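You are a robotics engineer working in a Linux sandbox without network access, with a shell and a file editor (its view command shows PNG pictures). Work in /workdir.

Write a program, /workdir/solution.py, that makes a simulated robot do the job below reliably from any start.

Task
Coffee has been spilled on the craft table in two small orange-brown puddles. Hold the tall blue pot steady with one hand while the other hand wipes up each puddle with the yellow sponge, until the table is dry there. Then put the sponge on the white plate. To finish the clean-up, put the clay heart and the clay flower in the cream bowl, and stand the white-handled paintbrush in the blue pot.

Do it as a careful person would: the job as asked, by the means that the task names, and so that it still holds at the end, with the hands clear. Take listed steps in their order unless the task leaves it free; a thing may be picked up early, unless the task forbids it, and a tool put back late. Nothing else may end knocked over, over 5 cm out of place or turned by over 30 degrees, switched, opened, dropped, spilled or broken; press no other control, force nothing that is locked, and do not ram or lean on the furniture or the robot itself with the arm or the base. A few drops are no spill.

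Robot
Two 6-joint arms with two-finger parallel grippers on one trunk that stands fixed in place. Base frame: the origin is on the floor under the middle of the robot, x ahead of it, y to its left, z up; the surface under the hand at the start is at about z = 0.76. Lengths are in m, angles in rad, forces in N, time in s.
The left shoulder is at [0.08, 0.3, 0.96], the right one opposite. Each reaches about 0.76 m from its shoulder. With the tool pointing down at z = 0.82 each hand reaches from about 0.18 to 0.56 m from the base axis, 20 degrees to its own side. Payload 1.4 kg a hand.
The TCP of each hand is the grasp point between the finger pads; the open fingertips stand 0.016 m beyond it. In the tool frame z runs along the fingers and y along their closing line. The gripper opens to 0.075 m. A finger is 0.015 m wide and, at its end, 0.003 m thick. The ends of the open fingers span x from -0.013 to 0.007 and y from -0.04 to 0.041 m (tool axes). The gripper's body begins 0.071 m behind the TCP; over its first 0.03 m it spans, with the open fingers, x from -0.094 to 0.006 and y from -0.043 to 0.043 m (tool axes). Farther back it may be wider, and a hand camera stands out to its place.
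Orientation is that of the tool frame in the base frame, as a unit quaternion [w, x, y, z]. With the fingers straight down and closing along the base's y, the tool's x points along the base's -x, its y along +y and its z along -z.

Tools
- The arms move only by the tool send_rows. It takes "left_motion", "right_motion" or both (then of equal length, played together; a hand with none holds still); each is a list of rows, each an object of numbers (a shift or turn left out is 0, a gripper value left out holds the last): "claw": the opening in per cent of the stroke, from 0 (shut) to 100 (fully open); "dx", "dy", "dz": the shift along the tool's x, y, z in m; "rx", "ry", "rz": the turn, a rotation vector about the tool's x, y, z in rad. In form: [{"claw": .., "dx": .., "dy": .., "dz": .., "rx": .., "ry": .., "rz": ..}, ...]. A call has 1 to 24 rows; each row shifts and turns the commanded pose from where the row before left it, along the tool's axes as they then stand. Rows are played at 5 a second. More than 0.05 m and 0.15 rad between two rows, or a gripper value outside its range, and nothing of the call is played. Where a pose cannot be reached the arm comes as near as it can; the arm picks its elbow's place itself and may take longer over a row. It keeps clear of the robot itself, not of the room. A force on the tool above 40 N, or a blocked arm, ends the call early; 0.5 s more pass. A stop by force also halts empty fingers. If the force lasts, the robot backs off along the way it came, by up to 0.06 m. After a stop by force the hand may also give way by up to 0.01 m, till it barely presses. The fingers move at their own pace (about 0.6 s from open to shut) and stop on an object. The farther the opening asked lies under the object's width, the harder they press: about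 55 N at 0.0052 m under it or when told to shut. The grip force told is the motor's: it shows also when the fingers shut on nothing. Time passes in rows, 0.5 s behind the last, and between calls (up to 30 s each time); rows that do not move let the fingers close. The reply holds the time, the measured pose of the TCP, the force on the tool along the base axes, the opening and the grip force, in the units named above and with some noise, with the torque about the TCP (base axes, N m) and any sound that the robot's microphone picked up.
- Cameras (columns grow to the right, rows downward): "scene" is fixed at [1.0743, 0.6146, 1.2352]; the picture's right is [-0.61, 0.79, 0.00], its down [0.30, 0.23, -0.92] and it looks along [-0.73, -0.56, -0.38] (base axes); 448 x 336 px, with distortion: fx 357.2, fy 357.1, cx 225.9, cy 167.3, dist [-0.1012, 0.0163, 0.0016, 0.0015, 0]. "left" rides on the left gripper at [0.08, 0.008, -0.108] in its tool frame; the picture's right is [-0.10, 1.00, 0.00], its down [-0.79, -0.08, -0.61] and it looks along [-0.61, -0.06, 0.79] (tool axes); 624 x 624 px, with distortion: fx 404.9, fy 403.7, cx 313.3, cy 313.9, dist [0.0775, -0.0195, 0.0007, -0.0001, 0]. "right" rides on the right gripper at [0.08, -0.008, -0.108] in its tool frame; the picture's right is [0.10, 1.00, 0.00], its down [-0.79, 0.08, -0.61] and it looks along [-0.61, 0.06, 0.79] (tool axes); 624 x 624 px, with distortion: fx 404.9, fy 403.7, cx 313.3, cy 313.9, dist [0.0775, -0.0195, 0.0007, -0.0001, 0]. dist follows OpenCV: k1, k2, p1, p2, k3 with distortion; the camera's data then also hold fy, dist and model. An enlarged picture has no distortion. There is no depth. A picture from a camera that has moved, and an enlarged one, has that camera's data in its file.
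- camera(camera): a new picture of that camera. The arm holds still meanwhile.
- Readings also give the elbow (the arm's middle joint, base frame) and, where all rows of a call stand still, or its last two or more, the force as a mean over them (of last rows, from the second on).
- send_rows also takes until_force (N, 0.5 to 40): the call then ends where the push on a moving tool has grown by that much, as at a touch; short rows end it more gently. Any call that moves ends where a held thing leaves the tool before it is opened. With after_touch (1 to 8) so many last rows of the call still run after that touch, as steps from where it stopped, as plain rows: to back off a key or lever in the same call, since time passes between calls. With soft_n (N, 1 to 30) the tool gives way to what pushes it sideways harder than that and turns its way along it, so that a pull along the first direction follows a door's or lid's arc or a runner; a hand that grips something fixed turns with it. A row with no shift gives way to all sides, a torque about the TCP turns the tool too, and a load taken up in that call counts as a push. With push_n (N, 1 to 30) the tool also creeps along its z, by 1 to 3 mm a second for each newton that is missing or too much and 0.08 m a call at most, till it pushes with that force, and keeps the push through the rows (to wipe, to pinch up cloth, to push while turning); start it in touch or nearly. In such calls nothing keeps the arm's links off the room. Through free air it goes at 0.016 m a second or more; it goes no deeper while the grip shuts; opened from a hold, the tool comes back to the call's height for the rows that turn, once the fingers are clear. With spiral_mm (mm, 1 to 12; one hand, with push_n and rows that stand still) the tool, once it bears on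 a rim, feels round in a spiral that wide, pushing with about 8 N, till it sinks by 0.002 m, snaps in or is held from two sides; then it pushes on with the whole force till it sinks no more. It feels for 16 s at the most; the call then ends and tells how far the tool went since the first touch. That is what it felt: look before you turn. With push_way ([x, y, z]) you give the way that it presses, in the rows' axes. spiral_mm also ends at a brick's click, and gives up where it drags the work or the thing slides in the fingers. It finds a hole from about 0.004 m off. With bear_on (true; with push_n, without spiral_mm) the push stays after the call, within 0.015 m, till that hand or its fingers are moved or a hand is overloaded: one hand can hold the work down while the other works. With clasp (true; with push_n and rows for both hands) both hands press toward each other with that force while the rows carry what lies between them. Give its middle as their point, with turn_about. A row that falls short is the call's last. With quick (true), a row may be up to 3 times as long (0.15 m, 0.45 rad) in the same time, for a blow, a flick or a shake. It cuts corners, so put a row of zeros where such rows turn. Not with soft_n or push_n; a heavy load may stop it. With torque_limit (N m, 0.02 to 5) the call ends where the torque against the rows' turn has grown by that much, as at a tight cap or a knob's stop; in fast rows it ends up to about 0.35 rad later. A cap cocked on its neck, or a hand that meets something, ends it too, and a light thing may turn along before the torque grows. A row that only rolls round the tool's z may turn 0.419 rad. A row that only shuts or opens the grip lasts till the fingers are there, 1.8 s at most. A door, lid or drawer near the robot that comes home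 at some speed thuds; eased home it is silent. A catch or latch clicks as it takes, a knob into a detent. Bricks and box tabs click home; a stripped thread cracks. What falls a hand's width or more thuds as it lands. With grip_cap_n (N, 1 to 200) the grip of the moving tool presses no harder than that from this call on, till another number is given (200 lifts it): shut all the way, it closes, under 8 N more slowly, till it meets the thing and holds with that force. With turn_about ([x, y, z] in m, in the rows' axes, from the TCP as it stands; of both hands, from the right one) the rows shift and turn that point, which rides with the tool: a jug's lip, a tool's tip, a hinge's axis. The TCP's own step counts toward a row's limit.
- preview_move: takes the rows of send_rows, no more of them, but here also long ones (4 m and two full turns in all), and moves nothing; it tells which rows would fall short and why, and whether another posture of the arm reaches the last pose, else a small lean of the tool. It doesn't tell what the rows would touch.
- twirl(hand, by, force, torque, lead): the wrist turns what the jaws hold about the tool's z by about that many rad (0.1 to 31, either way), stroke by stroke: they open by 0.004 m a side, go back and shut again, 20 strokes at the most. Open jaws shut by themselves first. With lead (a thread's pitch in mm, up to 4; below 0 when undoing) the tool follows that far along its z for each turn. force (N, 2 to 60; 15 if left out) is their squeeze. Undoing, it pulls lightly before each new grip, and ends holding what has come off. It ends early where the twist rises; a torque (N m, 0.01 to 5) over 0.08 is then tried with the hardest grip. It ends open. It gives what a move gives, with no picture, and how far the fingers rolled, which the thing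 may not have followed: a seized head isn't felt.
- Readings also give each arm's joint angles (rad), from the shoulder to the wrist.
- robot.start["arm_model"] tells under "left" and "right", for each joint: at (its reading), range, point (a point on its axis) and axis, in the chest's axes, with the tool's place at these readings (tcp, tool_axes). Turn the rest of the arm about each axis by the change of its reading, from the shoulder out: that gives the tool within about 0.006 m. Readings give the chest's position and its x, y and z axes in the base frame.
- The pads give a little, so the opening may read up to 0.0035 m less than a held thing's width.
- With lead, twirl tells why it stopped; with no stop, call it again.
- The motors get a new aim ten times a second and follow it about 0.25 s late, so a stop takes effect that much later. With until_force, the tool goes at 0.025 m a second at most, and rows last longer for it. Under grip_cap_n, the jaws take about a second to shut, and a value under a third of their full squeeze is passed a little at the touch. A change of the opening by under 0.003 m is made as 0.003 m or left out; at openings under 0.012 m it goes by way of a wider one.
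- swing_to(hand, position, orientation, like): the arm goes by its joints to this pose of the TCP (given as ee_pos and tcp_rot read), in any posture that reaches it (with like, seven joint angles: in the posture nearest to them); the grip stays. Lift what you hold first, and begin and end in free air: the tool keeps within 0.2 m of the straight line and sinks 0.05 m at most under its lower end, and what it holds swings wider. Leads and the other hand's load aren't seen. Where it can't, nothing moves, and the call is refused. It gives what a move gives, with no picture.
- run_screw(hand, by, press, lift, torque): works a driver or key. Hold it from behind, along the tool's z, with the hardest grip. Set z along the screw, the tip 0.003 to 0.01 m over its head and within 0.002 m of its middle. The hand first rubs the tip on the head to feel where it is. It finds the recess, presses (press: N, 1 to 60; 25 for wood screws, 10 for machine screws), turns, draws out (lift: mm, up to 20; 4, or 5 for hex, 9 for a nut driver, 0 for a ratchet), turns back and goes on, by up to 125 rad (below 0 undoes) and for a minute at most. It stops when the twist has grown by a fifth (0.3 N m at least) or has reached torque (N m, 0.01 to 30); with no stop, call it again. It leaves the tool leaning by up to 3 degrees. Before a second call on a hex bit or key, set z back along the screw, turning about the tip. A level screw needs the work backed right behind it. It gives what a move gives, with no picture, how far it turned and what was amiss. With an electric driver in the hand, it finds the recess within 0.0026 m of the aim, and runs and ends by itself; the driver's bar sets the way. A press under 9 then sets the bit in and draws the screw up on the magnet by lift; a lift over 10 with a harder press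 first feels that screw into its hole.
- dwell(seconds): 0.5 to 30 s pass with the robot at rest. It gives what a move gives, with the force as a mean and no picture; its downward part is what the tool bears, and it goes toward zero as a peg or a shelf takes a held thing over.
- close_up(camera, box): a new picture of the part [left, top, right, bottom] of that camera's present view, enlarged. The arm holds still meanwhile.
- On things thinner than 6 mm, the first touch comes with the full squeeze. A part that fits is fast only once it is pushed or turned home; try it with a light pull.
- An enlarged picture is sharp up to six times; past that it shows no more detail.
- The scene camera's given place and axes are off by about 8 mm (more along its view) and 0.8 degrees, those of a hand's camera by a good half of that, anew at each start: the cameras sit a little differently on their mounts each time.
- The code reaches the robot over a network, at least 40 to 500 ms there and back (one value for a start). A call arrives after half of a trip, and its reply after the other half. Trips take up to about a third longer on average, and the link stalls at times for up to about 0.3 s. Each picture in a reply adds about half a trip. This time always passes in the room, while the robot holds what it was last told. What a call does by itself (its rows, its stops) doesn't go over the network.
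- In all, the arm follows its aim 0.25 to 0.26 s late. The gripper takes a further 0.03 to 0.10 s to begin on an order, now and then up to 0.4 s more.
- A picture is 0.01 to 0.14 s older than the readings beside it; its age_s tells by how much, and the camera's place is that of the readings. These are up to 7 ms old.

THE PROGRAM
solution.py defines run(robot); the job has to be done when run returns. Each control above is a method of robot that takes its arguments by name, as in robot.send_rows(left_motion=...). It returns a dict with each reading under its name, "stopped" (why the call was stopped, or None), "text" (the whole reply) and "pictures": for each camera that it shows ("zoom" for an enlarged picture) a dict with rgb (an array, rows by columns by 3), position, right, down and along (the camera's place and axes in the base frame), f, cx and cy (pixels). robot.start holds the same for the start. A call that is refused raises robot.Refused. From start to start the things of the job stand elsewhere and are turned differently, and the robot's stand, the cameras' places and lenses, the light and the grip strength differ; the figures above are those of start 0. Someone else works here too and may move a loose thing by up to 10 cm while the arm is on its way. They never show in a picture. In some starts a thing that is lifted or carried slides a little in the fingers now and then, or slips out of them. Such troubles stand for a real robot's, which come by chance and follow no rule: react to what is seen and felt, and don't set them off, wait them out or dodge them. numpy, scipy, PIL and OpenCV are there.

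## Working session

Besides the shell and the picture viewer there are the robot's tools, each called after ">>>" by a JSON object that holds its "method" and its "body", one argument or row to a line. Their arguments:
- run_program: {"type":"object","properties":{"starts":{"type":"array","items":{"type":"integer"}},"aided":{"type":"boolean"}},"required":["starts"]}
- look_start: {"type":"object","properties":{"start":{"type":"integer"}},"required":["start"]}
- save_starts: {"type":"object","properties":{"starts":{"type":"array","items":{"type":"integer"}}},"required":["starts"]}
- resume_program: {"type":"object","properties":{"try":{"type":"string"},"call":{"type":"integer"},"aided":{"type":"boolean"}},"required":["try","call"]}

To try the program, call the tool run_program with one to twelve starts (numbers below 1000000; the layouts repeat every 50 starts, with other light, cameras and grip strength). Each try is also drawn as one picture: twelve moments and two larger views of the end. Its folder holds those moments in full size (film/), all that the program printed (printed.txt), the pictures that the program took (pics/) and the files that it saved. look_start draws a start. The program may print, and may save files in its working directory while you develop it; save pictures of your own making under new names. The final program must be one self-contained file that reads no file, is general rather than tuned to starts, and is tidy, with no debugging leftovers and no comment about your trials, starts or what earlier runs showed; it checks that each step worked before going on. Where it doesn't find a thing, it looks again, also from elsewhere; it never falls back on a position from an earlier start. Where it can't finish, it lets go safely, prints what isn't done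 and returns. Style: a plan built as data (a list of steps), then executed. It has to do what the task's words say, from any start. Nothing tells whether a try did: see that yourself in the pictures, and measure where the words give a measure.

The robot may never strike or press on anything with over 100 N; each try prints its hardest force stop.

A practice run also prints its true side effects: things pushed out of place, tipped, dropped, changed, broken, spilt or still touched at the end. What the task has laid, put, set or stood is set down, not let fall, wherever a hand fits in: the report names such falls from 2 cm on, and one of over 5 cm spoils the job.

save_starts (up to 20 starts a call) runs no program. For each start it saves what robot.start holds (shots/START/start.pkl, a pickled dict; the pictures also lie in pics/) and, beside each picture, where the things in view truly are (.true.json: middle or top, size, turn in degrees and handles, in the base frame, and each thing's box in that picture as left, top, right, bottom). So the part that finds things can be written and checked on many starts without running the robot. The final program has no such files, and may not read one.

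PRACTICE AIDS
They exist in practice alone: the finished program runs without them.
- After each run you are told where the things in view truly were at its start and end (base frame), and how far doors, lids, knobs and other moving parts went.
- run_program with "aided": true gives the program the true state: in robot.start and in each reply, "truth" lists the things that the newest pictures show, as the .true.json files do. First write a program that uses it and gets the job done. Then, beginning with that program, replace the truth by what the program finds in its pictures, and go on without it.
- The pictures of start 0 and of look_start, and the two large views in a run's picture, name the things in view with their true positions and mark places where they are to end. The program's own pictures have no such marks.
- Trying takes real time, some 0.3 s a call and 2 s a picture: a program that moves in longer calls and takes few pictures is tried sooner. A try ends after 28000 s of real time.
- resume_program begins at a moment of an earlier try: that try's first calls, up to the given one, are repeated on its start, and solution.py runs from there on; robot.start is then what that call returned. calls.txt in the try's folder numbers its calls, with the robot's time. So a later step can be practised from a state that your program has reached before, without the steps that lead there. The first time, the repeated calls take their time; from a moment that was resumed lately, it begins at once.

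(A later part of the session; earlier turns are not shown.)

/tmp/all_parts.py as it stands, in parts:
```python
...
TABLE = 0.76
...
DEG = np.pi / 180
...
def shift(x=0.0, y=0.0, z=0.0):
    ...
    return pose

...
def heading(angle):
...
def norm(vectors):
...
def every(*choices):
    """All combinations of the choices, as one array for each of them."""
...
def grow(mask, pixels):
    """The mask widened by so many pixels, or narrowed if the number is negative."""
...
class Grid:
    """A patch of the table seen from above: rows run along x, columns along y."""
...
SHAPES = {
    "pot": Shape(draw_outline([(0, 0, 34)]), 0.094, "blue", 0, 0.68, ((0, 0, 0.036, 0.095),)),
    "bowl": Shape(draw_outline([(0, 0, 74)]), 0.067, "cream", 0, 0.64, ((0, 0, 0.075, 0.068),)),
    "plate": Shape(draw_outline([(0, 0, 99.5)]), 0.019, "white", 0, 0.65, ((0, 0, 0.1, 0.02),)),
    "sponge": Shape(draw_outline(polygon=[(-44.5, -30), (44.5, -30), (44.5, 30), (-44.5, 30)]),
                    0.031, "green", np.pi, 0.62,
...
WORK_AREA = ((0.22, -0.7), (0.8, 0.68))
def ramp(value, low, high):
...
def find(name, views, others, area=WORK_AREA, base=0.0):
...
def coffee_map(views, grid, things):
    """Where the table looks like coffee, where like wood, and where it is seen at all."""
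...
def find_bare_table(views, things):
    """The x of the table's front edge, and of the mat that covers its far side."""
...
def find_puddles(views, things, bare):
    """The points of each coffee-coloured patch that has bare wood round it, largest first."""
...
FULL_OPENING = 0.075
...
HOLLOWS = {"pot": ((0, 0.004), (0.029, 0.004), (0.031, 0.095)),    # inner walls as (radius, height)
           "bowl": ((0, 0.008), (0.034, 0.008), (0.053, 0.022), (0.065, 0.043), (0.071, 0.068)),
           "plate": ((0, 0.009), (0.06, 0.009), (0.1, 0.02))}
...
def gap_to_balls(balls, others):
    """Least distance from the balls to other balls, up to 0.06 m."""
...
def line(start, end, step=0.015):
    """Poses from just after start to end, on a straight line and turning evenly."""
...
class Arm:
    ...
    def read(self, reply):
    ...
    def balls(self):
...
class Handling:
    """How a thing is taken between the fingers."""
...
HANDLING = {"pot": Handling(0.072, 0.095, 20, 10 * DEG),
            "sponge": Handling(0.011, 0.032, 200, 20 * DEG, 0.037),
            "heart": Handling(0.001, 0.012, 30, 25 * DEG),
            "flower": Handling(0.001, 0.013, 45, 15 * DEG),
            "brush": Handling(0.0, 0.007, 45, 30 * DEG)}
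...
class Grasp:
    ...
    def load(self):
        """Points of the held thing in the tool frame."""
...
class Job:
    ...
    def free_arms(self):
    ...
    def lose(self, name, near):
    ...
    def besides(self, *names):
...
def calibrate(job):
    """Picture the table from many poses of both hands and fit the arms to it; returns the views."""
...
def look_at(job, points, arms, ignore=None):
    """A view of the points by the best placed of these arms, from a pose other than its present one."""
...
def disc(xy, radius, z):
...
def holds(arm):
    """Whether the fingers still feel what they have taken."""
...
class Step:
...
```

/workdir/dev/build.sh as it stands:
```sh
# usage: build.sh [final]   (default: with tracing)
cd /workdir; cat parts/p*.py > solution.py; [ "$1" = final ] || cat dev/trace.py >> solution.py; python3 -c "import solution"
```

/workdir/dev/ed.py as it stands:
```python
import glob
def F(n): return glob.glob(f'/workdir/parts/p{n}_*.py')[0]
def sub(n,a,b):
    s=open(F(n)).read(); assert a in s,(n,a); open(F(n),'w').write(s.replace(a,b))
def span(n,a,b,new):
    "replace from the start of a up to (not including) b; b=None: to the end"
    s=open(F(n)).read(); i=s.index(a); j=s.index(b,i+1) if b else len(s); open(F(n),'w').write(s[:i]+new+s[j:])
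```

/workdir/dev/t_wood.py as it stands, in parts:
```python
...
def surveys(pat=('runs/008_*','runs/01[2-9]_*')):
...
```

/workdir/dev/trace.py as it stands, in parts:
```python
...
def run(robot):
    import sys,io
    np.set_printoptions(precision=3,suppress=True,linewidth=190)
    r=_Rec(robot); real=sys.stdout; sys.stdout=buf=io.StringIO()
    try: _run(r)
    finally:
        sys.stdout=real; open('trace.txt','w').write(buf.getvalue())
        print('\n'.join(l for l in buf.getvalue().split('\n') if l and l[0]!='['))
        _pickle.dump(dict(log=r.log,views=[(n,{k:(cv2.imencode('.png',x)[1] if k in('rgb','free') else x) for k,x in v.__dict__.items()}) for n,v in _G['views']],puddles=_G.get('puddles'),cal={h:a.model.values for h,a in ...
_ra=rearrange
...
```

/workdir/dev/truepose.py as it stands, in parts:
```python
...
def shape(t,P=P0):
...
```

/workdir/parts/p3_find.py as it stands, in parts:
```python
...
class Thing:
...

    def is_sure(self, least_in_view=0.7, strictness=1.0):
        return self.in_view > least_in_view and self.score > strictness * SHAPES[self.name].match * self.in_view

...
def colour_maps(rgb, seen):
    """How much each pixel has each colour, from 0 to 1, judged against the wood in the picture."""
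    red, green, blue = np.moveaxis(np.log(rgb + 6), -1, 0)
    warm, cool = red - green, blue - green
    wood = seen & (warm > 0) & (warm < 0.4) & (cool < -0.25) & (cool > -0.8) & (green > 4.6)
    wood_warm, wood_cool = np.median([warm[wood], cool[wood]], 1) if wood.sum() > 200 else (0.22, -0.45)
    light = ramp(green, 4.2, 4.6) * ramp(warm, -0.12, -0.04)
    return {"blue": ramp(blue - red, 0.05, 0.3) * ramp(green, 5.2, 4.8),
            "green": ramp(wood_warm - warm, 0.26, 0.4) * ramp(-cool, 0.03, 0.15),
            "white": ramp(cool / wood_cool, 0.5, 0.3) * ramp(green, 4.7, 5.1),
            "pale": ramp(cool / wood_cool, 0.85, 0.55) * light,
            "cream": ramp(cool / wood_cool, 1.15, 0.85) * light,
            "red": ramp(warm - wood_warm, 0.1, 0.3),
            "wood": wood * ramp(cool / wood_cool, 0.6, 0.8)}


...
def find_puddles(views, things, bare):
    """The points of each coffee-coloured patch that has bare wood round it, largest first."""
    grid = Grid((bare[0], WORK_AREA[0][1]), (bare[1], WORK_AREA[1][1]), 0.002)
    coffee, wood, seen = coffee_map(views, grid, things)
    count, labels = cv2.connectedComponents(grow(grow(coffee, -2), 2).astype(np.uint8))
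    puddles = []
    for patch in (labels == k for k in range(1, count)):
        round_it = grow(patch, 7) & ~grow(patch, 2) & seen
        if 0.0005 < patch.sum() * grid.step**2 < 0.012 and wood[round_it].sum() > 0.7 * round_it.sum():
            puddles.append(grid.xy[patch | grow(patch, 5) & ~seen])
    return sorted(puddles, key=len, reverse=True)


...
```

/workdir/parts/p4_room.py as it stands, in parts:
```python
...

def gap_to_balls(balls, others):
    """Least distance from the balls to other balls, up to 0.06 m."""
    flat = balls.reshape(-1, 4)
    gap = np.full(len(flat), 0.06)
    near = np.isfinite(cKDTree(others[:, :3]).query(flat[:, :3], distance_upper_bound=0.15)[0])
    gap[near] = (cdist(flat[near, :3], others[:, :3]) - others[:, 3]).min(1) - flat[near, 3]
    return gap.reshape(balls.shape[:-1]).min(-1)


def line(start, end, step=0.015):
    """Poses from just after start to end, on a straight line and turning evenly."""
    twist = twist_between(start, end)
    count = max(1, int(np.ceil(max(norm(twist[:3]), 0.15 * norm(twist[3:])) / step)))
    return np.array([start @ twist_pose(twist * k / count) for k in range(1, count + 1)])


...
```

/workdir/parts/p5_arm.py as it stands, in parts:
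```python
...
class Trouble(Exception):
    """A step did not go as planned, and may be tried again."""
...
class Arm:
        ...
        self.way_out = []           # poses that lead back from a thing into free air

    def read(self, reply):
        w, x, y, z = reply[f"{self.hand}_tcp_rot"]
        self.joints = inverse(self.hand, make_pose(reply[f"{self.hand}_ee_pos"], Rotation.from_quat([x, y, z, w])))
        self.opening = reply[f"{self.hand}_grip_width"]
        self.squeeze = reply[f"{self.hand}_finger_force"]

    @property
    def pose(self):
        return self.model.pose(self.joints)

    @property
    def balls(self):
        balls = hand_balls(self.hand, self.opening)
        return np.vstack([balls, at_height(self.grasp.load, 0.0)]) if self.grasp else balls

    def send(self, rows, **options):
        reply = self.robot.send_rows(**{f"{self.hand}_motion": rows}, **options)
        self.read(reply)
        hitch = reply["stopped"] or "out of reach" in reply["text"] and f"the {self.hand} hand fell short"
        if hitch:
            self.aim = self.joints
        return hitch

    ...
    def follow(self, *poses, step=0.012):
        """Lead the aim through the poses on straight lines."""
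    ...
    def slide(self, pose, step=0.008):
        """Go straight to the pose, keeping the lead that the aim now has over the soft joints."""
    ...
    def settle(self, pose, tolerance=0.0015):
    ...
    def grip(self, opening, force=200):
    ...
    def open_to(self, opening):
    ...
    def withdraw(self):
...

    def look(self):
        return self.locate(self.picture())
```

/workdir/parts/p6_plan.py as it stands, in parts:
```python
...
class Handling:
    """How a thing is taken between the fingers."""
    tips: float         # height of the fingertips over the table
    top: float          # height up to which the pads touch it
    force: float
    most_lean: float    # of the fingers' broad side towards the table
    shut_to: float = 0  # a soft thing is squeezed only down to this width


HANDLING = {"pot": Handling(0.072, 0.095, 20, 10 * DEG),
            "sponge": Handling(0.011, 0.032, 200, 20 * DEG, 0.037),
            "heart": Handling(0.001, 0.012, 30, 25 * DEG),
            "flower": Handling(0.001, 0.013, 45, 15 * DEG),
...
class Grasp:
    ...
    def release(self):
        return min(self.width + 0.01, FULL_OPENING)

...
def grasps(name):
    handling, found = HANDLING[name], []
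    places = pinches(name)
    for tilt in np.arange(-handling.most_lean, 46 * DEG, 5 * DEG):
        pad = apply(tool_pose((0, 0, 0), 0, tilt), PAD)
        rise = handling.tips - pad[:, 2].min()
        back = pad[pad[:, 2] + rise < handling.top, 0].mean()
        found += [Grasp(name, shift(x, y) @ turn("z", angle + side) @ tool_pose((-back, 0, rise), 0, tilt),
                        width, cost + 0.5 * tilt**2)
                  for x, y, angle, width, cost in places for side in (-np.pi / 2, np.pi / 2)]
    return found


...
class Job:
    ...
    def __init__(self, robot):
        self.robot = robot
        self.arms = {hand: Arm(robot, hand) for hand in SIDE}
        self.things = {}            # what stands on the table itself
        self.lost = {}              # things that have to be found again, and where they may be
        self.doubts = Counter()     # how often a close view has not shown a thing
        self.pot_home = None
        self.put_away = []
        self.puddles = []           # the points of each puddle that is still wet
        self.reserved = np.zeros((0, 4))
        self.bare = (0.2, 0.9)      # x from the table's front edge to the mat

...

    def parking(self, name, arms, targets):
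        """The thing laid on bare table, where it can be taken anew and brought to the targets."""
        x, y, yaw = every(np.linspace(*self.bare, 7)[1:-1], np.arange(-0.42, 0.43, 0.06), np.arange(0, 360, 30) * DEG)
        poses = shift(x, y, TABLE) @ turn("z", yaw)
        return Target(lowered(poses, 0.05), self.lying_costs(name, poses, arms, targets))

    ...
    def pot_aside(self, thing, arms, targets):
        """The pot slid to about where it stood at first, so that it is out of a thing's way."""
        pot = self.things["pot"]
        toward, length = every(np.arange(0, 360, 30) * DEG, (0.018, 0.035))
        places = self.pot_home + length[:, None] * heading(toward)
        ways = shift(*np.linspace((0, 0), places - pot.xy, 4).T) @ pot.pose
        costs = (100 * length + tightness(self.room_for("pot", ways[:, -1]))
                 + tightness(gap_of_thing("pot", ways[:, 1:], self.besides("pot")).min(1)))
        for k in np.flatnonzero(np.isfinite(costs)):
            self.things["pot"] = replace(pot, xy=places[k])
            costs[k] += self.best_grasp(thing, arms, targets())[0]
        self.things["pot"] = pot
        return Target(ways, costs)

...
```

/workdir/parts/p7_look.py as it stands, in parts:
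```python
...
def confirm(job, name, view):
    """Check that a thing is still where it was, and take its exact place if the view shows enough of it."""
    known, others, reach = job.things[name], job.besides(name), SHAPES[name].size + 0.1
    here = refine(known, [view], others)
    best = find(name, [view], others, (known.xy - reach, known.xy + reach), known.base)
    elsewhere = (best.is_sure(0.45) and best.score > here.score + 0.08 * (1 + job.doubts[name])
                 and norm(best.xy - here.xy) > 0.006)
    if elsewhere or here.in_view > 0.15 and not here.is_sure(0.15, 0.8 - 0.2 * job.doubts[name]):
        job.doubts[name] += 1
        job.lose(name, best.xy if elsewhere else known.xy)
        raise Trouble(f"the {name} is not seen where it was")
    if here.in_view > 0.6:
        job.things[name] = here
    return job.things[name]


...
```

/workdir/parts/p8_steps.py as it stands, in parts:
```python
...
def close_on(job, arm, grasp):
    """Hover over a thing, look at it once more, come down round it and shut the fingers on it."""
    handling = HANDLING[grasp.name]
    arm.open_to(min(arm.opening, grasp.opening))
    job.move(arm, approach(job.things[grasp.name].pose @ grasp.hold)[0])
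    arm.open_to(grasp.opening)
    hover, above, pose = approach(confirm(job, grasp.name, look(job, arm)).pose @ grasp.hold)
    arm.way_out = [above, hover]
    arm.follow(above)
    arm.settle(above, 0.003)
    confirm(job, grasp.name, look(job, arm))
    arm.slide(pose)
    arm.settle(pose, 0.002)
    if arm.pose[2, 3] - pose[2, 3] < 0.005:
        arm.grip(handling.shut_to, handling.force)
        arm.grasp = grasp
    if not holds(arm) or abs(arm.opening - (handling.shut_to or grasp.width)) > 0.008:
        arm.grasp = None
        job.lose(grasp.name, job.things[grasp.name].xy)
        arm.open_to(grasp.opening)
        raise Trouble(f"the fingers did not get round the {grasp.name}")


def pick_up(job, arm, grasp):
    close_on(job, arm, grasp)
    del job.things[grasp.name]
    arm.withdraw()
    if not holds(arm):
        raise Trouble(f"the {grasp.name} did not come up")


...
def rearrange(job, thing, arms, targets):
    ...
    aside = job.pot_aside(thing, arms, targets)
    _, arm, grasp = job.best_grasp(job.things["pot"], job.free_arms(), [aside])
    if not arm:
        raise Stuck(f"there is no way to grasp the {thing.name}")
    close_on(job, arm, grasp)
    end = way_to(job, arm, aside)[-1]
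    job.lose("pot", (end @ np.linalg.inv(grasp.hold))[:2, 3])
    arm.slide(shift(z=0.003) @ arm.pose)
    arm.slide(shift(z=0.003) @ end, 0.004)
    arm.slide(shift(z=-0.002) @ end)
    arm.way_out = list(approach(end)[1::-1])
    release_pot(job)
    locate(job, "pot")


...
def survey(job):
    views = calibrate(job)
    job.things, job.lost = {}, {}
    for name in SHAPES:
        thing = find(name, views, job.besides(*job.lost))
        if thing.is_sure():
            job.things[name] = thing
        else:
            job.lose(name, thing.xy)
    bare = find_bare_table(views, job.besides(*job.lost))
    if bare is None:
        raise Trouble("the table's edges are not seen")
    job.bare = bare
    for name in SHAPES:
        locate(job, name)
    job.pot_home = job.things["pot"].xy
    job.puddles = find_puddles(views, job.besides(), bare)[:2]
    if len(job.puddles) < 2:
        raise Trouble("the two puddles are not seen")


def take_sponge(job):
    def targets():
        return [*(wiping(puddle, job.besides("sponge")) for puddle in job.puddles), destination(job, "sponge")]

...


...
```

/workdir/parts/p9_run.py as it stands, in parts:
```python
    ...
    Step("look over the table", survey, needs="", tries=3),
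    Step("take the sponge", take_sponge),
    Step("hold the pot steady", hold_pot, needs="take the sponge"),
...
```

View /tmp/a.png

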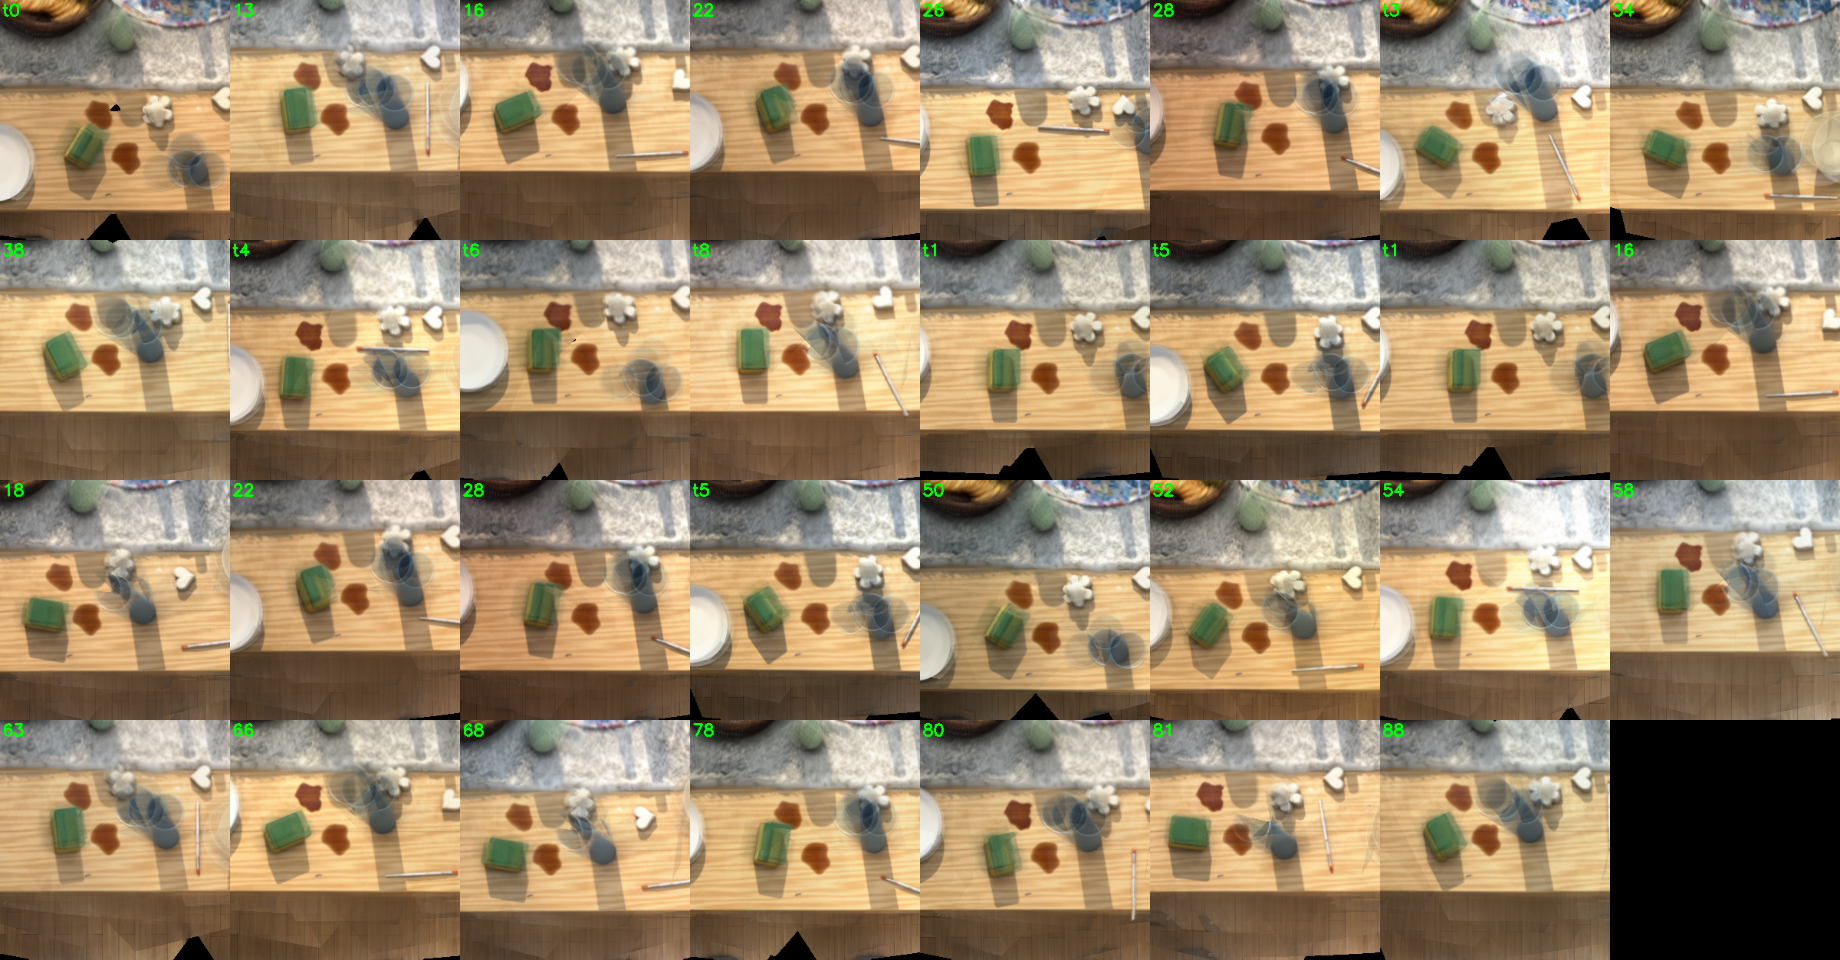

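```bash
cd /workdir/dev && cat > t_survey.py <<'E'
from t_wood import *
for run,views in surveys(sys.argv[1:] or ('runs/008_*','runs/01[3-9]_*')):
    things=[]
    for n in SHAPES: things.append(find(n,views,things))
    bare=find_bare_table(views,things); P=find_puddles(views,things,bare)
    grid = Grid((bare[0], WORK_AREA[0][1]), (bare[1], WORK_AREA[1][1]), 0.002)
    coffee, wood, seen = coffee_map(views, grid, things)
    count, labels = cv2.connectedComponents(grow(grow(coffee, -2), 2).astype(np.uint8)); R=[]
    for patch in (labels == k for k in range(1, count)):
        r = grow(patch, 7) & ~grow(patch, 2) & seen
        if patch.sum()>60: R.append((int(patch.sum()),round(float(wood[r].mean()),2)))
    print(run[5:],' '.join(f'{t.score/SHAPES[t.name].match/t.in_view:.2f}' for t in things),bare.round(3),round(bare[1]-bare[0],3),[len(p) for p in P],R,flush=True)
E
python3 - <<'E'
from ed import *
sub(3,"(warm > 0) & (warm < 0.4) & (cool < -0.25) & (cool > -0.8)","(warm > -0.02) & (warm < 0.4) & (cool < -0.17) & (cool > -0.8)")
sub(3,'''    wood_warm, wood_cool = np.median([warm[wood], cool[wood]], 1) if wood.sum() > 200 else (0.22, -0.45)
''','''    plain = wood & (cool < -0.22)
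    wood_warm, wood_cool = np.median([warm[plain], cool[plain]], 1) if plain.sum() > 200 else (0.2, -0.36)
''')
sub(3,"wood * ramp(cool / wood_cool, 0.6, 0.8)","wood * ramp(cool / wood_cool, 0.45, 0.65)")
sub(3,"> 0.7 * round_it.sum()","> 0.5 * round_it.sum()")
span(4,"def gap_to_balls","def line(",'''def gap_to_balls(balls, others):
    """Least distance from the balls to other balls, up to 0.06 m."""
    flat = balls.reshape(-1, 4)
    gap = np.full(len(flat), 0.06)
    near = np.flatnonzero(np.isfinite(cKDTree(others[:, :3]).query(flat[:, :3], distance_upper_bound=0.15)[0]))
    for part in np.array_split(near, 1 + len(near) // 2000):
        gap[part] = (cdist(flat[part, :3], others[:, :3]) - others[:, 3]).min(1) - flat[part, 3]
    return gap.reshape(balls.shape[:-1]).min(-1)


''')
sub(6,'''        back = pad[pad[:, 2] + rise < handling.top, 0].mean()
''','''        touching = pad[pad[:, 2] + rise < handling.top, 0]
        back = touching.min() + np.ptp(touching) / 2 if name in HOLLOWS else touching.mean()
''')
sub(6,'Handling(0.001, 0.012, 30, 25 * DEG)','Handling(0.0025, 0.012, 30, 25 * DEG)')
E
cd .. && time python3 dev/t_survey.py
```

```text
008_start0 1.52 1.38 1.43 1.38 1.49 1.32 1.45 [0.296 0.614] 0.318 [945, 784] [(945, 1.0), (774, 0.99)]
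008_start13 1.53 1.27 1.42 1.35 1.14 1.24 1.41 [0.396 0.716] 0.32 [965, 745] [(965, 1.0), (733, 1.0), (70, 0.09), (122, 0.04)]
008_start16 1.52 1.27 1.57 1.55 1.24 1.32 1.40 [0.398 0.712] 0.314 [913, 877] [(913, 1.0), (877, 1.0), (426, 0.35)]
008_start22 1.58 1.29 1.47 1.45 1.32 1.26 1.42 [0.398 0.716] 0.318 [962, 731, 211] [(962, 1.0), (728, 1.0), (211, 0.66)]
008_start26 1.58 1.36 1.58 1.36 1.27 1.27 1.24 [0.298 0.614] 0.316 [957, 944] [(957, 1.0), (944, 1.0), (110, 0.34), (223, 0.38)]
008_start28 1.58 1.32 1.55 1.36 1.25 1.31 1.40 [0.348 0.664] 0.316 [953, 754] [(953, 1.0), (718, 0.96), (96, 0.38)]
008_start3 1.55 1.27 1.60 1.51 1.22 1.26 1.38 [0.294 0.616] 0.322 [954, 742, 304, 242] [(242, 1.0), (304, 1.0), (954, 1.0), (742, 1.0), (115, 0.11)]
008_start34 1.55 1.44 1.60 1.46 1.34 1.23 1.36 [0.292 0.614] 0.322 [943, 744] [(943, 1.0), (744, 1.0), (228, 0.29)]
008_start38 1.53 1.35 1.62 1.42 1.25 1.22 1.11 [0.394 0.714] 0.32 [969, 730] [(969, 1.0), (730, 1.0), (437, 0.46)]
008_start4 1.55 1.32 1.55 1.36 1.23 1.27 1.27 [0.348 0.664] 0.316 [940, 904] [(940, 1.0), (904, 1.0), (434, 0.34)]
008_start6 1.56 1.31 1.55 1.43 1.36 1.28 1.43 [0.398 0.714] 0.316 [959, 902, 175] [(959, 1.0), (870, 0.98), (175, 0.57)]
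008_start8 1.51 1.34 1.54 1.37 1.33 1.18 1.13 [0.396 0.718] 0.322 [973, 906] [(973, 0.99), (906, 1.0), (455, 0.44)]
013_start1 1.58 1.30 1.53 1.40 1.40 1.28 1.43 [0.35  0.666] 0.316 [934, 910, 163] [(934, 1.0), (902, 0.99), (163, 0.67)]
013_start16 1.53 1.27 1.58 1.54 1.26 1.33 1.39 [0.398 0.714] 0.316 [917, 880] [(917, 1.0), (880, 1.0), (420, 0.38)]
013_start18 1.52 1.21 1.61 1.48 1.02 1.34 1.41 [0.346 0.662] 0.316 [925, 691] [(925, 1.0), (691, 1.0), (466, 0.39)]
013_start22 1.58 1.28 1.49 1.46 1.34 1.28 1.42 [0.4   0.716] 0.316 [960, 733, 223] [(960, 1.0), (721, 1.0), (223, 0.6)]
013_start28 1.58 1.33 1.54 1.36 1.23 1.31 1.40 [0.348 0.664] 0.316 [959, 744] [(959, 1.0), (708, 0.93), (95, 0.38)]
013_start5 1.58 1.38 1.59 1.47 1.26 1.27 1.38 [0.348 0.664] 0.316 [954, 749, 201] [(954, 1.0), (749, 1.0), (201, 0.55)]
014_start50 1.52 1.27 1.50 1.39 1.46 1.28 1.41 [0.298 0.614] 0.316 [948, 762] [(948, 1.0), (762, 0.99)]
014_start52 1.54 1.38 1.63 1.45 1.22 1.28 1.44 [0.298 0.614] 0.316 [940, 738] [(940, 1.0), (738, 1.0), (485, 0.44)]
014_start54 1.55 1.08 1.57 1.40 1.13 1.17 1.17 [0.348 0.666] 0.318 [954, 872] [(954, 1.0), (872, 1.0), (506, 0.4)]
014_start58 1.50 1.27 1.56 1.38 1.31 1.15 1.27 [0.392 0.714] 0.322 [934, 894] [(934, 0.99), (894, 1.0), (449, 0.42)]
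014_start63 1.54 1.30 1.46 1.38 1.15 1.24 1.43 [0.398 0.718] 0.32 [970, 749] [(970, 1.0), (732, 1.0), (391, 0.25)]
014_start66 1.54 1.32 1.52 1.56 1.28 1.34 1.43 [0.398 0.714] 0.316 [923, 870] [(923, 1.0), (870, 1.0), (435, 0.37)]
014_start68 1.51 1.21 1.64 1.48 1.03 1.34 1.41 [0.346 0.662] 0.316 [952, 710] [(952, 1.0), (710, 1.0), (464, 0.4)]
014_start78 1.58 1.29 1.52 1.32 1.21 1.29 1.42 [0.348 0.668] 0.32 [997, 816, 157] [(997, 1.0), (750, 0.99), (157, 0.67)]
014_start80 1.56 1.33 1.59 1.46 1.28 1.31 1.26 [0.35  0.668] 0.318 [921, 907, 208] [(921, 1.0), (907, 1.0), (208, 0.6)]
014_start81 1.54 1.36 1.57 1.46 1.34 1.26 1.44 [0.396 0.714] 0.318 [944, 906] [(944, 1.0), (906, 1.0), (442, 0.4)]
014_start88 1.53 1.34 1.61 1.47 1.28 1.24 1.05 [0.398 0.712] 0.314 [943, 711] [(943, 1.0), (711, 1.0), (426, 0.41)]
real	7m45.037s
user	7m33.775s
sys	0m13.214s
```

```bash
cd /workdir && for r in runs/01[34]_*; do [ -f $r/trace.txt ] && grep -B4 "not seen where it was" $r/trace.txt | cut -c1-130 | sed "s/^/${r##*start} /"; done | grep -v "^81" | head -90
```

```text
16 [37] grasp pot right w5 tilt30 c0.1 [-0.005 -0.033]
16 [39]    TRUTH moved pot [ 0.586 -0.099  0.808] [ 0.598 -0.04   0.808] 166.0 0
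16 [40]    see pot(0.585,-0.112,0) s0.03 v1.00
16 [40]    see pot(0.598,-0.041,0) s1.04 v0.98
16 hold the pot steady: the pot is not seen where it was
16 --
16 [78] grasp sponge left w60 tilt45 c0.3 [-0.004  0.   ]
16 [80]    TRUTH moved sponge [0.475 0.178 0.836] [0.471 0.178 0.776] None None
16 [81]    see sponge(0.495,0.181,-1) s0.29 v1.00
16 [81]    see sponge(0.475,0.181,-2) s0.65 v0.96
16 hold the pot steady: the sponge is not seen where it was
16 --
16 [91] grasp sponge left w60 tilt45 c0.3 [-0.004  0.   ]
16 [93]    TRUTH moved sponge [0.441 0.183 0.836] [0.438 0.182 0.776] None None
16 [94]    see sponge(0.466,0.180,-0) s0.26 v1.00
16 [94]    see sponge(0.442,0.180,1) s0.63 v0.95
16 hold the pot steady: the sponge is not seen where it was
16 --
16 [106]    TRUTH moved sponge [0.409 0.184 0.837] [0.279 0.099 0.037] None None
16 [107]    TRUTH moved sponge [0.279 0.099 0.037] [0.26  0.094 0.022] None None
16 [107]    see sponge(0.451,0.187,5) s0.09 v1.00
16 [107]    see sponge(0.482,0.288,122) s0.33 v0.83
16 hold the pot steady: the sponge is not seen where it was
28 [28] STEP take the sponge
28 [28] grasp sponge left w60 tilt40 c0.2 [ 0.005 -0.   ]
28 [30]    see sponge(0.516,0.095,170) s0.44 v1.00
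28 [30]    see sponge(0.516,0.095,169) s0.44 v1.00
28 take the sponge: the sponge is not seen where it was
28 [32]    see sponge(0.512,0.095,170) s0.85 v1.00
28 [32] grasp sponge left w60 tilt40 c0.2 [ 0.005 -0.   ]
28 [34]    see sponge(0.519,0.095,169) s0.38 v1.00
28 [34]    see sponge(0.519,0.095,169) s0.37 v1.00
28 take the sponge: the sponge is not seen where it was
28 [36]    see sponge(0.512,0.096,170) s0.84 v1.00
28 [36] grasp sponge left w60 tilt40 c0.2 [ 0.005 -0.   ]
28 [38]    see sponge(0.519,0.095,169) s0.38 v1.00
28 [38]    see sponge(0.519,0.095,170) s0.38 v1.00
28 take the sponge: the sponge is not seen where it was
28 [40]    see sponge(0.512,0.096,170) s0.85 v1.00
28 [40] grasp sponge left w60 tilt40 c0.2 [ 0.005 -0.   ]
28 [42]    see sponge(0.518,0.095,169) s0.39 v1.00
28 [42]    see sponge(0.518,0.095,170) s0.39 v1.00
28 take the sponge: the sponge is not seen where it was
28 [44]    see sponge(0.512,0.096,170) s0.84 v1.00
28 [44] grasp sponge left w60 tilt40 c0.2 [ 0.005 -0.   ]
28 [46]    see sponge(0.519,0.095,169) s0.39 v1.00
28 [46]    see sponge(0.519,0.095,170) s0.38 v1.00
28 take the sponge: the sponge is not seen where it was
28 [48]    see sponge(0.512,0.095,170) s0.85 v1.00
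28 [48] grasp sponge left w60 tilt40 c0.2 [ 0.005 -0.   ]
28 [50]    see sponge(0.519,0.095,169) s0.38 v1.00
28 [50]    see sponge(0.519,0.095,169) s0.38 v1.00
28 take the sponge: the sponge is not seen where it was
28 [52]    see sponge(0.512,0.096,170) s0.85 v1.00
28 [52] grasp sponge left w60 tilt40 c0.2 [ 0.005 -0.   ]
28 [54]    see sponge(0.519,0.095,169) s0.38 v1.00
28 [54]    see sponge(0.519,0.095,170) s0.38 v1.00
28 take the sponge: the sponge is not seen where it was
28 [56]    see sponge(0.512,0.095,170) s0.85 v1.00
28 [56] grasp sponge left w60 tilt40 c0.2 [ 0.005 -0.   ]
28 [58]    see sponge(0.519,0.095,169) s0.37 v1.00
28 [58]    see sponge(0.519,0.095,169) s0.37 v1.00
28 take the sponge: the sponge is not seen where it was
5 [81] STEP put the sponge on the plate
5 [85]    inhand sponge [ 5. -3.  1.] tilt None 1 w 0.0383 at [0.457 0.292 0.81 ]
5 [86]    see plate(0.471,0.295,0) s0.71 v0.19
5 [86]    see plate(0.470,0.295,0) s0.71 v0.19
5 put the sponge on the plate: the plate is not seen where it was
5 [90]    see plate(0.462,0.296,0) s0.69 v1.00
5 [92]    see plate(0.473,0.295,0) s0.71 v0.19
5 [92]    see plate(0.475,0.296,0) s0.71 v0.19
5 put the sponge on the plate: the plate is not seen where it was
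5 [98]    see plate(0.462,0.296,0) s0.69 v1.00
5 [100]    see plate(0.471,0.295,0) s0.70 v0.19
5 [100]    see plate(0.475,0.295,0) s0.70 v0.19
5 put the sponge on the plate: the plate is not seen where it was
5 [106]    see plate(0.463,0.296,0) s0.69 v1.00
5 [108]    see plate(0.472,0.294,0) s0.71 v0.19
5 [108]    see plate(0.476,0.295,0) s0.71 v0.19
5 put the sponge on the plate: the plate is not seen where it was
5 [114]    see plate(0.463,0.296,0) s0.69 v1.00
5 [116]    see plate(0.472,0.295,0) s0.72 v0.19
5 [116]    see plate(0.477,0.295,0) s0.72 v0.20
5 put the sponge on the plate: the plate is not seen where it was
5 [122]    see plate(0.462,0.297,0) s0.68 v1.00
5 [124]    see plate(0.473,0.295,0) s0.71 v0.19
5 [124]    see plate(0.477,0.296,0) s0.71 v0.20
5 put the sponge on the plate: the plate is not seen where it was
5 [130]    see plate(0.463,0.296,0) s0.69 v1.00
5 [132]    see plate(0.468,0.294,0) s0.75 v0.17
```

```bash
cd /workdir && for r in runs/014_*; do [ -f $r/trace.txt ] && grep -B4 "not seen where it was" $r/trace.txt | cut -c1-130 | sed "s/^/${r##*start} /"; done | grep -v "^81" | head -50; python3 - <<'E'
import glob,re,collections
import numpy as np
S=collections.defaultdict(list)
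for f in glob.glob('runs/014_*/trace.txt'):
    if 'start81' in f: continue
    for l in open(f):
        m=re.match(r'\[(\d+)\]\s+see (\w+)\(.*\) s([\d.-]+) v([\d.]+)',l)
        if m and int(m[1])>28: S[m[2]].append((float(m[3]),float(m[4])))
for k,v in S.items(): print(k,len(v),sorted(v)[:12])
E
```

```text
63 [81]    inhand sponge [ 0. -4.  0.] tilt None 24 w 0.036 at [0.586 0.332 0.883]
63 [82]    inhand sponge [ 4. -5.  2.] tilt None 1 w 0.036 at [0.47  0.426 0.808]
63 [83]    see plate(0.487,0.423,0) s0.53 v0.33
63 [85]    see plate(0.487,0.425,0) s0.52 v0.31
63 put the sponge on the plate: the plate is not seen where it was
63 --
63 [165] STEP stand the paintbrush in the pot
63 [166] grasp brush right w7 tilt35 c0.4 [ 0.056 -0.   ]
63 [169]    see brush(0.538,-0.217,-180) s0.63 v1.00
63 [172]    see brush(0.539,-0.220,179) s0.53 v0.88
63 stand the paintbrush in the pot: the brush is not seen where it was
66 [30] grasp sponge left w60 tilt45 c0.3 [ 0.004 -0.   ]
66 [32]    see sponge(0.545,0.153,113) s0.87 v1.00
66 [35]    see sponge(0.545,0.157,116) s0.79 v0.45
66 [35]    see sponge(0.528,0.192,119) s0.64 v0.76
66 take the sponge: the sponge is not seen where it was
68 [167]    see brush(0.422,-0.265,98) s1.08 v0.78
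68 [168]    TRUTH moved brush [ 0.423 -0.267  0.764] [ 0.458 -0.222  0.764] 99.0 0
68 [170]    see brush(0.415,-0.258,101) s0.00 v0.73
68 [170]    see brush(0.461,-0.235,98) s0.80 v0.54
68 stand the paintbrush in the pot: the brush is not seen where it was
78 [97] grasp heart right w52 tilt25 c1.4 [-0.002  0.005]
78 [101]    see heart(0.596,-0.322,-153) s0.72 v0.77
78 [104]    see heart(0.606,-0.313,-133) s0.43 v0.55
78 [104]    see heart(0.693,-0.214,-140) s0.44 v0.94
78 put the clay heart in the bowl: the heart is not seen where it was
80 [40] grasp pot right w5 tilt15 c0.0 [-0.005 -0.033]
80 [42]    TRUTH moved pot [ 0.536 -0.139  0.808] [ 0.537 -0.075  0.808] 85.0 0
80 [43]    see pot(0.538,-0.139,0) s0.09 v0.90
80 [43]    see pot(0.538,-0.075,0) s1.05 v0.99
80 hold the pot steady: the pot is not seen where it was
88 [41] grasp pot right w5 tilt25 c0.1 [-0.005 -0.033]
88 [43]    TRUTH moved pot [ 0.563 -0.092  0.808] [ 0.543 -0.029  0.808] 180.0 0
88 [44]    see pot(0.552,-0.093,0) s0.16 v0.99
88 [44]    see pot(0.542,-0.029,0) s1.10 v0.96
88 hold the pot steady: the pot is not seen where it was
88 --
88 [208] REARRANGE brush
88 [208] grasp brush right w7 tilt30 c0.3 [0.045 0.   ]
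88 [211]    see brush(0.612,-0.298,-0) s0.54 v0.72
88 [211]    see brush(0.657,-0.295,3) s0.55 v0.97
88 stand the paintbrush in the pot: the brush is not seen where it was
sponge 52 [(0.47, 0.87), (0.52, 0.75), (0.54, 0.91), (0.55, 0.51), (0.56, 0.77), (0.56, 0.94), (0.59, 0.73), (0.6, 0.8), (0.62, 0.71), (0.64, 0.76), (0.64, 0.98), (0.66, 0.41)]
pot 81 [(0.09, 0.9), (0.16, 0.99), (0.96, 0.87), (0.97, 0.91), (0.98, 0.44), (0.98, 0.82), (1.0, 0.84), (1.0, 0.89), (1.0, 0.9), (1.0, 0.95), (1.01, 0.88), (1.01, 0.92)]
plate 49 [(0.52, 0.31), (0.53, 0.33), (0.56, 0.21), (0.57, 0.22), (0.62, 0.4), (0.63, 0.21), (0.63, 0.24), (0.63, 0.27), (0.65, 0.18), (0.65, 0.26), (0.65, 0.31), (0.67, 0.15)]
heart 37 [(0.43, 0.55), (0.44, 0.51), (0.44, 0.94), (0.59, 0.83), (0.65, 1.0), (0.71, 0.79), (0.72, 0.77), (0.73, 1.0), (0.73, 1.0), (0.74, 1.0), (0.77, 1.0), (0.78, 1.0)]
bowl 62 [(0.0, 0.0), (0.18, 0.07), (0.52, 0.52), (0.53, 0.47), (0.58, 0.32), (0.61, 0.67), (0.62, 0.43), (0.62, 0.56), (0.65, 0.56), (0.66, 0.57), (0.67, 0.65), (0.68, 0.06)]
flower 38 [(0.4, 0.79), (0.47, 1.0), (0.49, 0.43), (0.5, 1.0), (0.52, 1.0), (0.54, 0.96), (0.54, 1.0), (0.54, 1.0), (0.55, 1.0), (0.55, 1.0), (0.57, 0.99), (0.58, 0.97)]
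brush 39 [(0.0, 0.73), (0.53, 0.88), (0.53, 0.89), (0.54, 0.72), (0.54, 0.79), (0.55, 0.69), (0.55, 0.97), (0.56, 0.73), (0.63, 1.0), (0.63, 1.0), (0.7, 0.66), (0.75, 0.72)]
```

```bash
cd /workdir/dev && python3 - <<'E'
from ed import *
sub(3,"> 0.5 * round_it.sum()","> 0.72 * round_it.sum()")
sub(3,"grid = Grid((bare[0], WORK_AREA[0][1])","grid = Grid((bare[0] + 0.012, WORK_AREA[0][1])")
span(3,"    def is_sure","    @property\n    def rim",'''    @property
    def fit(self):
        """The score of the part in view, as a share of what a true find has at least."""
        return self.score / max(self.in_view, 0.15) / SHAPES[self.name].match

    def is_sure(self, least_in_view=0.7, least_fit=1.0):
        return self.in_view > least_in_view and self.fit > least_fit

''')
span(7,"    elsewhere = (best","        job.doubts[name] += 1",'''    leniency = 0.12 * (1 + job.doubts[name])
    elsewhere = best.is_sure(0.45, max(0.9, here.fit + leniency)) and norm(best.xy - here.xy) > 0.006
    if elsewhere or here.in_view > 0.15 and here.fit < 0.68 - leniency:
''')
sub(7,"    if here.in_view > 0.6:\n","    if here.is_sure(0.6, 0.75):\n")
span(5,"\n    def look(self):",None,"\n\n")
sub(6,'''    shut_to: float = 0  # a soft thing is squeezed only down to this width
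''','''    give: float = 0.0   # how much narrower it may get in the grip
''')
sub(6,"Handling(0.011, 0.032, 200, 20 * DEG, 0.037)","Handling(0.011, 0.032, 8.5, 20 * DEG, 0.035)")
sub(8,"arm.grip(handling.shut_to, handling.force)","arm.grip(0.0, handling.force)")
sub(8,"    if not holds(arm) or abs(arm.opening - (handling.shut_to or grasp.width)) > 0.008:",
      "    if not (holds(arm) and -0.008 - handling.give < arm.opening - grasp.width < 0.008):")
span(8,"    if not holds(arm):\n        raise Trouble(f\"the {grasp.name} slipped\")","def park",'''    eased = shift(z=0.003) @ arm.pose
    arm.follow(eased)
    arm.settle(eased, 0.002)
    if not holds(arm):
        raise Trouble(f"the {grasp.name} slipped")
    arm.grasp = None
    job.lose(grasp.name, (arm.pose @ np.linalg.inv(grasp.hold))[:2, 3])
    arm.grip(grasp.release)
    if arm.opening < grasp.release - 0.0015:                    # the fingers bear on the dish's wall
        arm.grip(arm.opening - 0.003)
    if (arm.pose @ np.linalg.inv(grasp.hold))[2, 0] > 0.7:      # a standing thing is left sideways
        arm.open_to(0.04)
        arm.way_out = [shift(z=0.015) @ eased, shift(z=0.025) @ eased @ shift(z=-0.06)]
    arm.withdraw()


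''')
sub(6,'''        toward, length = every(np.arange(0, 360, 30) * DEG, (0.018, 0.035))
        places = self.pot_home + length[:, None] * heading(toward)
''','''        toward, length = every(np.arange(0, 360, 30) * DEG, (0.018, 0.034))
        places = self.pot_home + length[:, None] * heading(toward)
        places = places[norm(places - pot.xy) > 0.013]
''')
sub(6,"costs = (100 * length + tightness","costs = (25 * norm(places - self.pot_home) + tightness")
sub(8,'''    arm.slide(shift(z=0.003) @ end, 0.004)
    arm.slide(shift(z=-0.002) @ end)
''','''    arm.slide(shift(z=0.003) @ end, 0.004)
    arm.settle(shift(z=0.002) @ end, 0.003)
    arm.slide(shift(z=-0.002) @ end)
''')
sub(8,'''    views = calibrate(job)
    job.things''','''    job.views = views = calibrate(job)
    job.things''')
span(8,"    job.puddles = find_puddles","def take_sponge",'''

def seek_puddles(job):
    puddles = find_puddles(job.views, job.besides(), job.bare)
    if len(puddles) < 2:
        job.views += [look_at(job, disc((np.mean(job.bare), y), 0.13, TABLE), job.free_arms())
                      for y in (-0.36, -0.12, 0.12, 0.36)]
        raise Trouble("the two puddles are not seen")
    job.puddles = puddles[:2]


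''')
sub(6,'''        self.things = {}            # what''','''        self.views = []             # of the table as it was at first
        self.things = {}            # what''')
sub(9,'''    Step("take the sponge", take_sponge),''','''    Step("find the puddles", seek_puddles, tries=3),
    Step("take the sponge", take_sponge, needs="find the puddles"),''')
E
cd ..; tail -8 parts/p5_arm.py; python3 - <<'E'
import glob,pickle
for f in sorted(glob.glob('runs/014_*/log.pkl')):
    log=pickle.load(open(f,'rb'))['log']; out=[]; prev={'left':.075,'right':.075}
    for n,kw,r in log:
        for h in prev:
            m=kw.get(h+'_motion')
            if m and 'claw' in m[0] and m[0]['claw']*.00075>prev[h] and h=='right' and m[0]['claw']<99: out.append(round(r[h+'_grip_width']*1e3-m[0]['claw']*.75,1))
            if h+'_grip_width' in r: prev[h]=r[h+'_grip_width']
    print(f[9:16],out)
E
```

```text
            cv2.fillConvexPoly(hidden, cv2.convexHull(pixels), 1)
        view.free = (~grow(hidden, round(0.008 * view.focal[0]))).astype(np.uint8)
        return view

    def picture(self):
        return View(self.robot.camera(camera=self.hand)["pictures"][self.hand], self.hand)


start50 [0.0, 0.1, -0.0, 0.1, 0.0]
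start52 [0.0, -0.3, 0.1, 0.1]
start54 [0.5, -0.3, 0.0, -0.1, -0.0, 0.2, 0.0]
start58 []
start63 [0.1, -0.2, -0.1, 0.1, -0.1]
start66 [0.1, 0.5, -0.4, 0.1, 0.1, 0.1, 0.0, 0.4, 0.1, 0.1]
start68 [-0.3, 0.2, -0.4, -0.1, 0.0]
start78 [0.3, 0.2, 0.3, 0.3, 0.1]
start80 [-0.2, -0.2, -0.4, 0.2, 0.1, 0.3]
start81 [-0.5, -2.5, -0.0, 0.0]
start88 [-0.3, -0.5, -0.4, 0.4, 0.3, 0.4, -0.0, 0.1]
```

```bash
cd /workdir/dev && python3 - <<'E'
from ed import *
sub(8,"grasp.release - 0.0015:                    #","grasp.release - 0.001:                     #")
sub(6,"min(self.width + 0.01, FULL_OPENING)","min(self.width + 0.01 + HANDLING[self.name].give, FULL_OPENING)")
s=open('trace.py').read()
s=s.replace("print('cpu',round(_time.process_time()))","import resource; print('cpu',round(_time.process_time()),'MB',resource.getrusage(0).ru_maxrss//1000)")
open('trace.py','w').write(s)
E
cd ..; sh dev/build.sh
```

```text
(no output)
```

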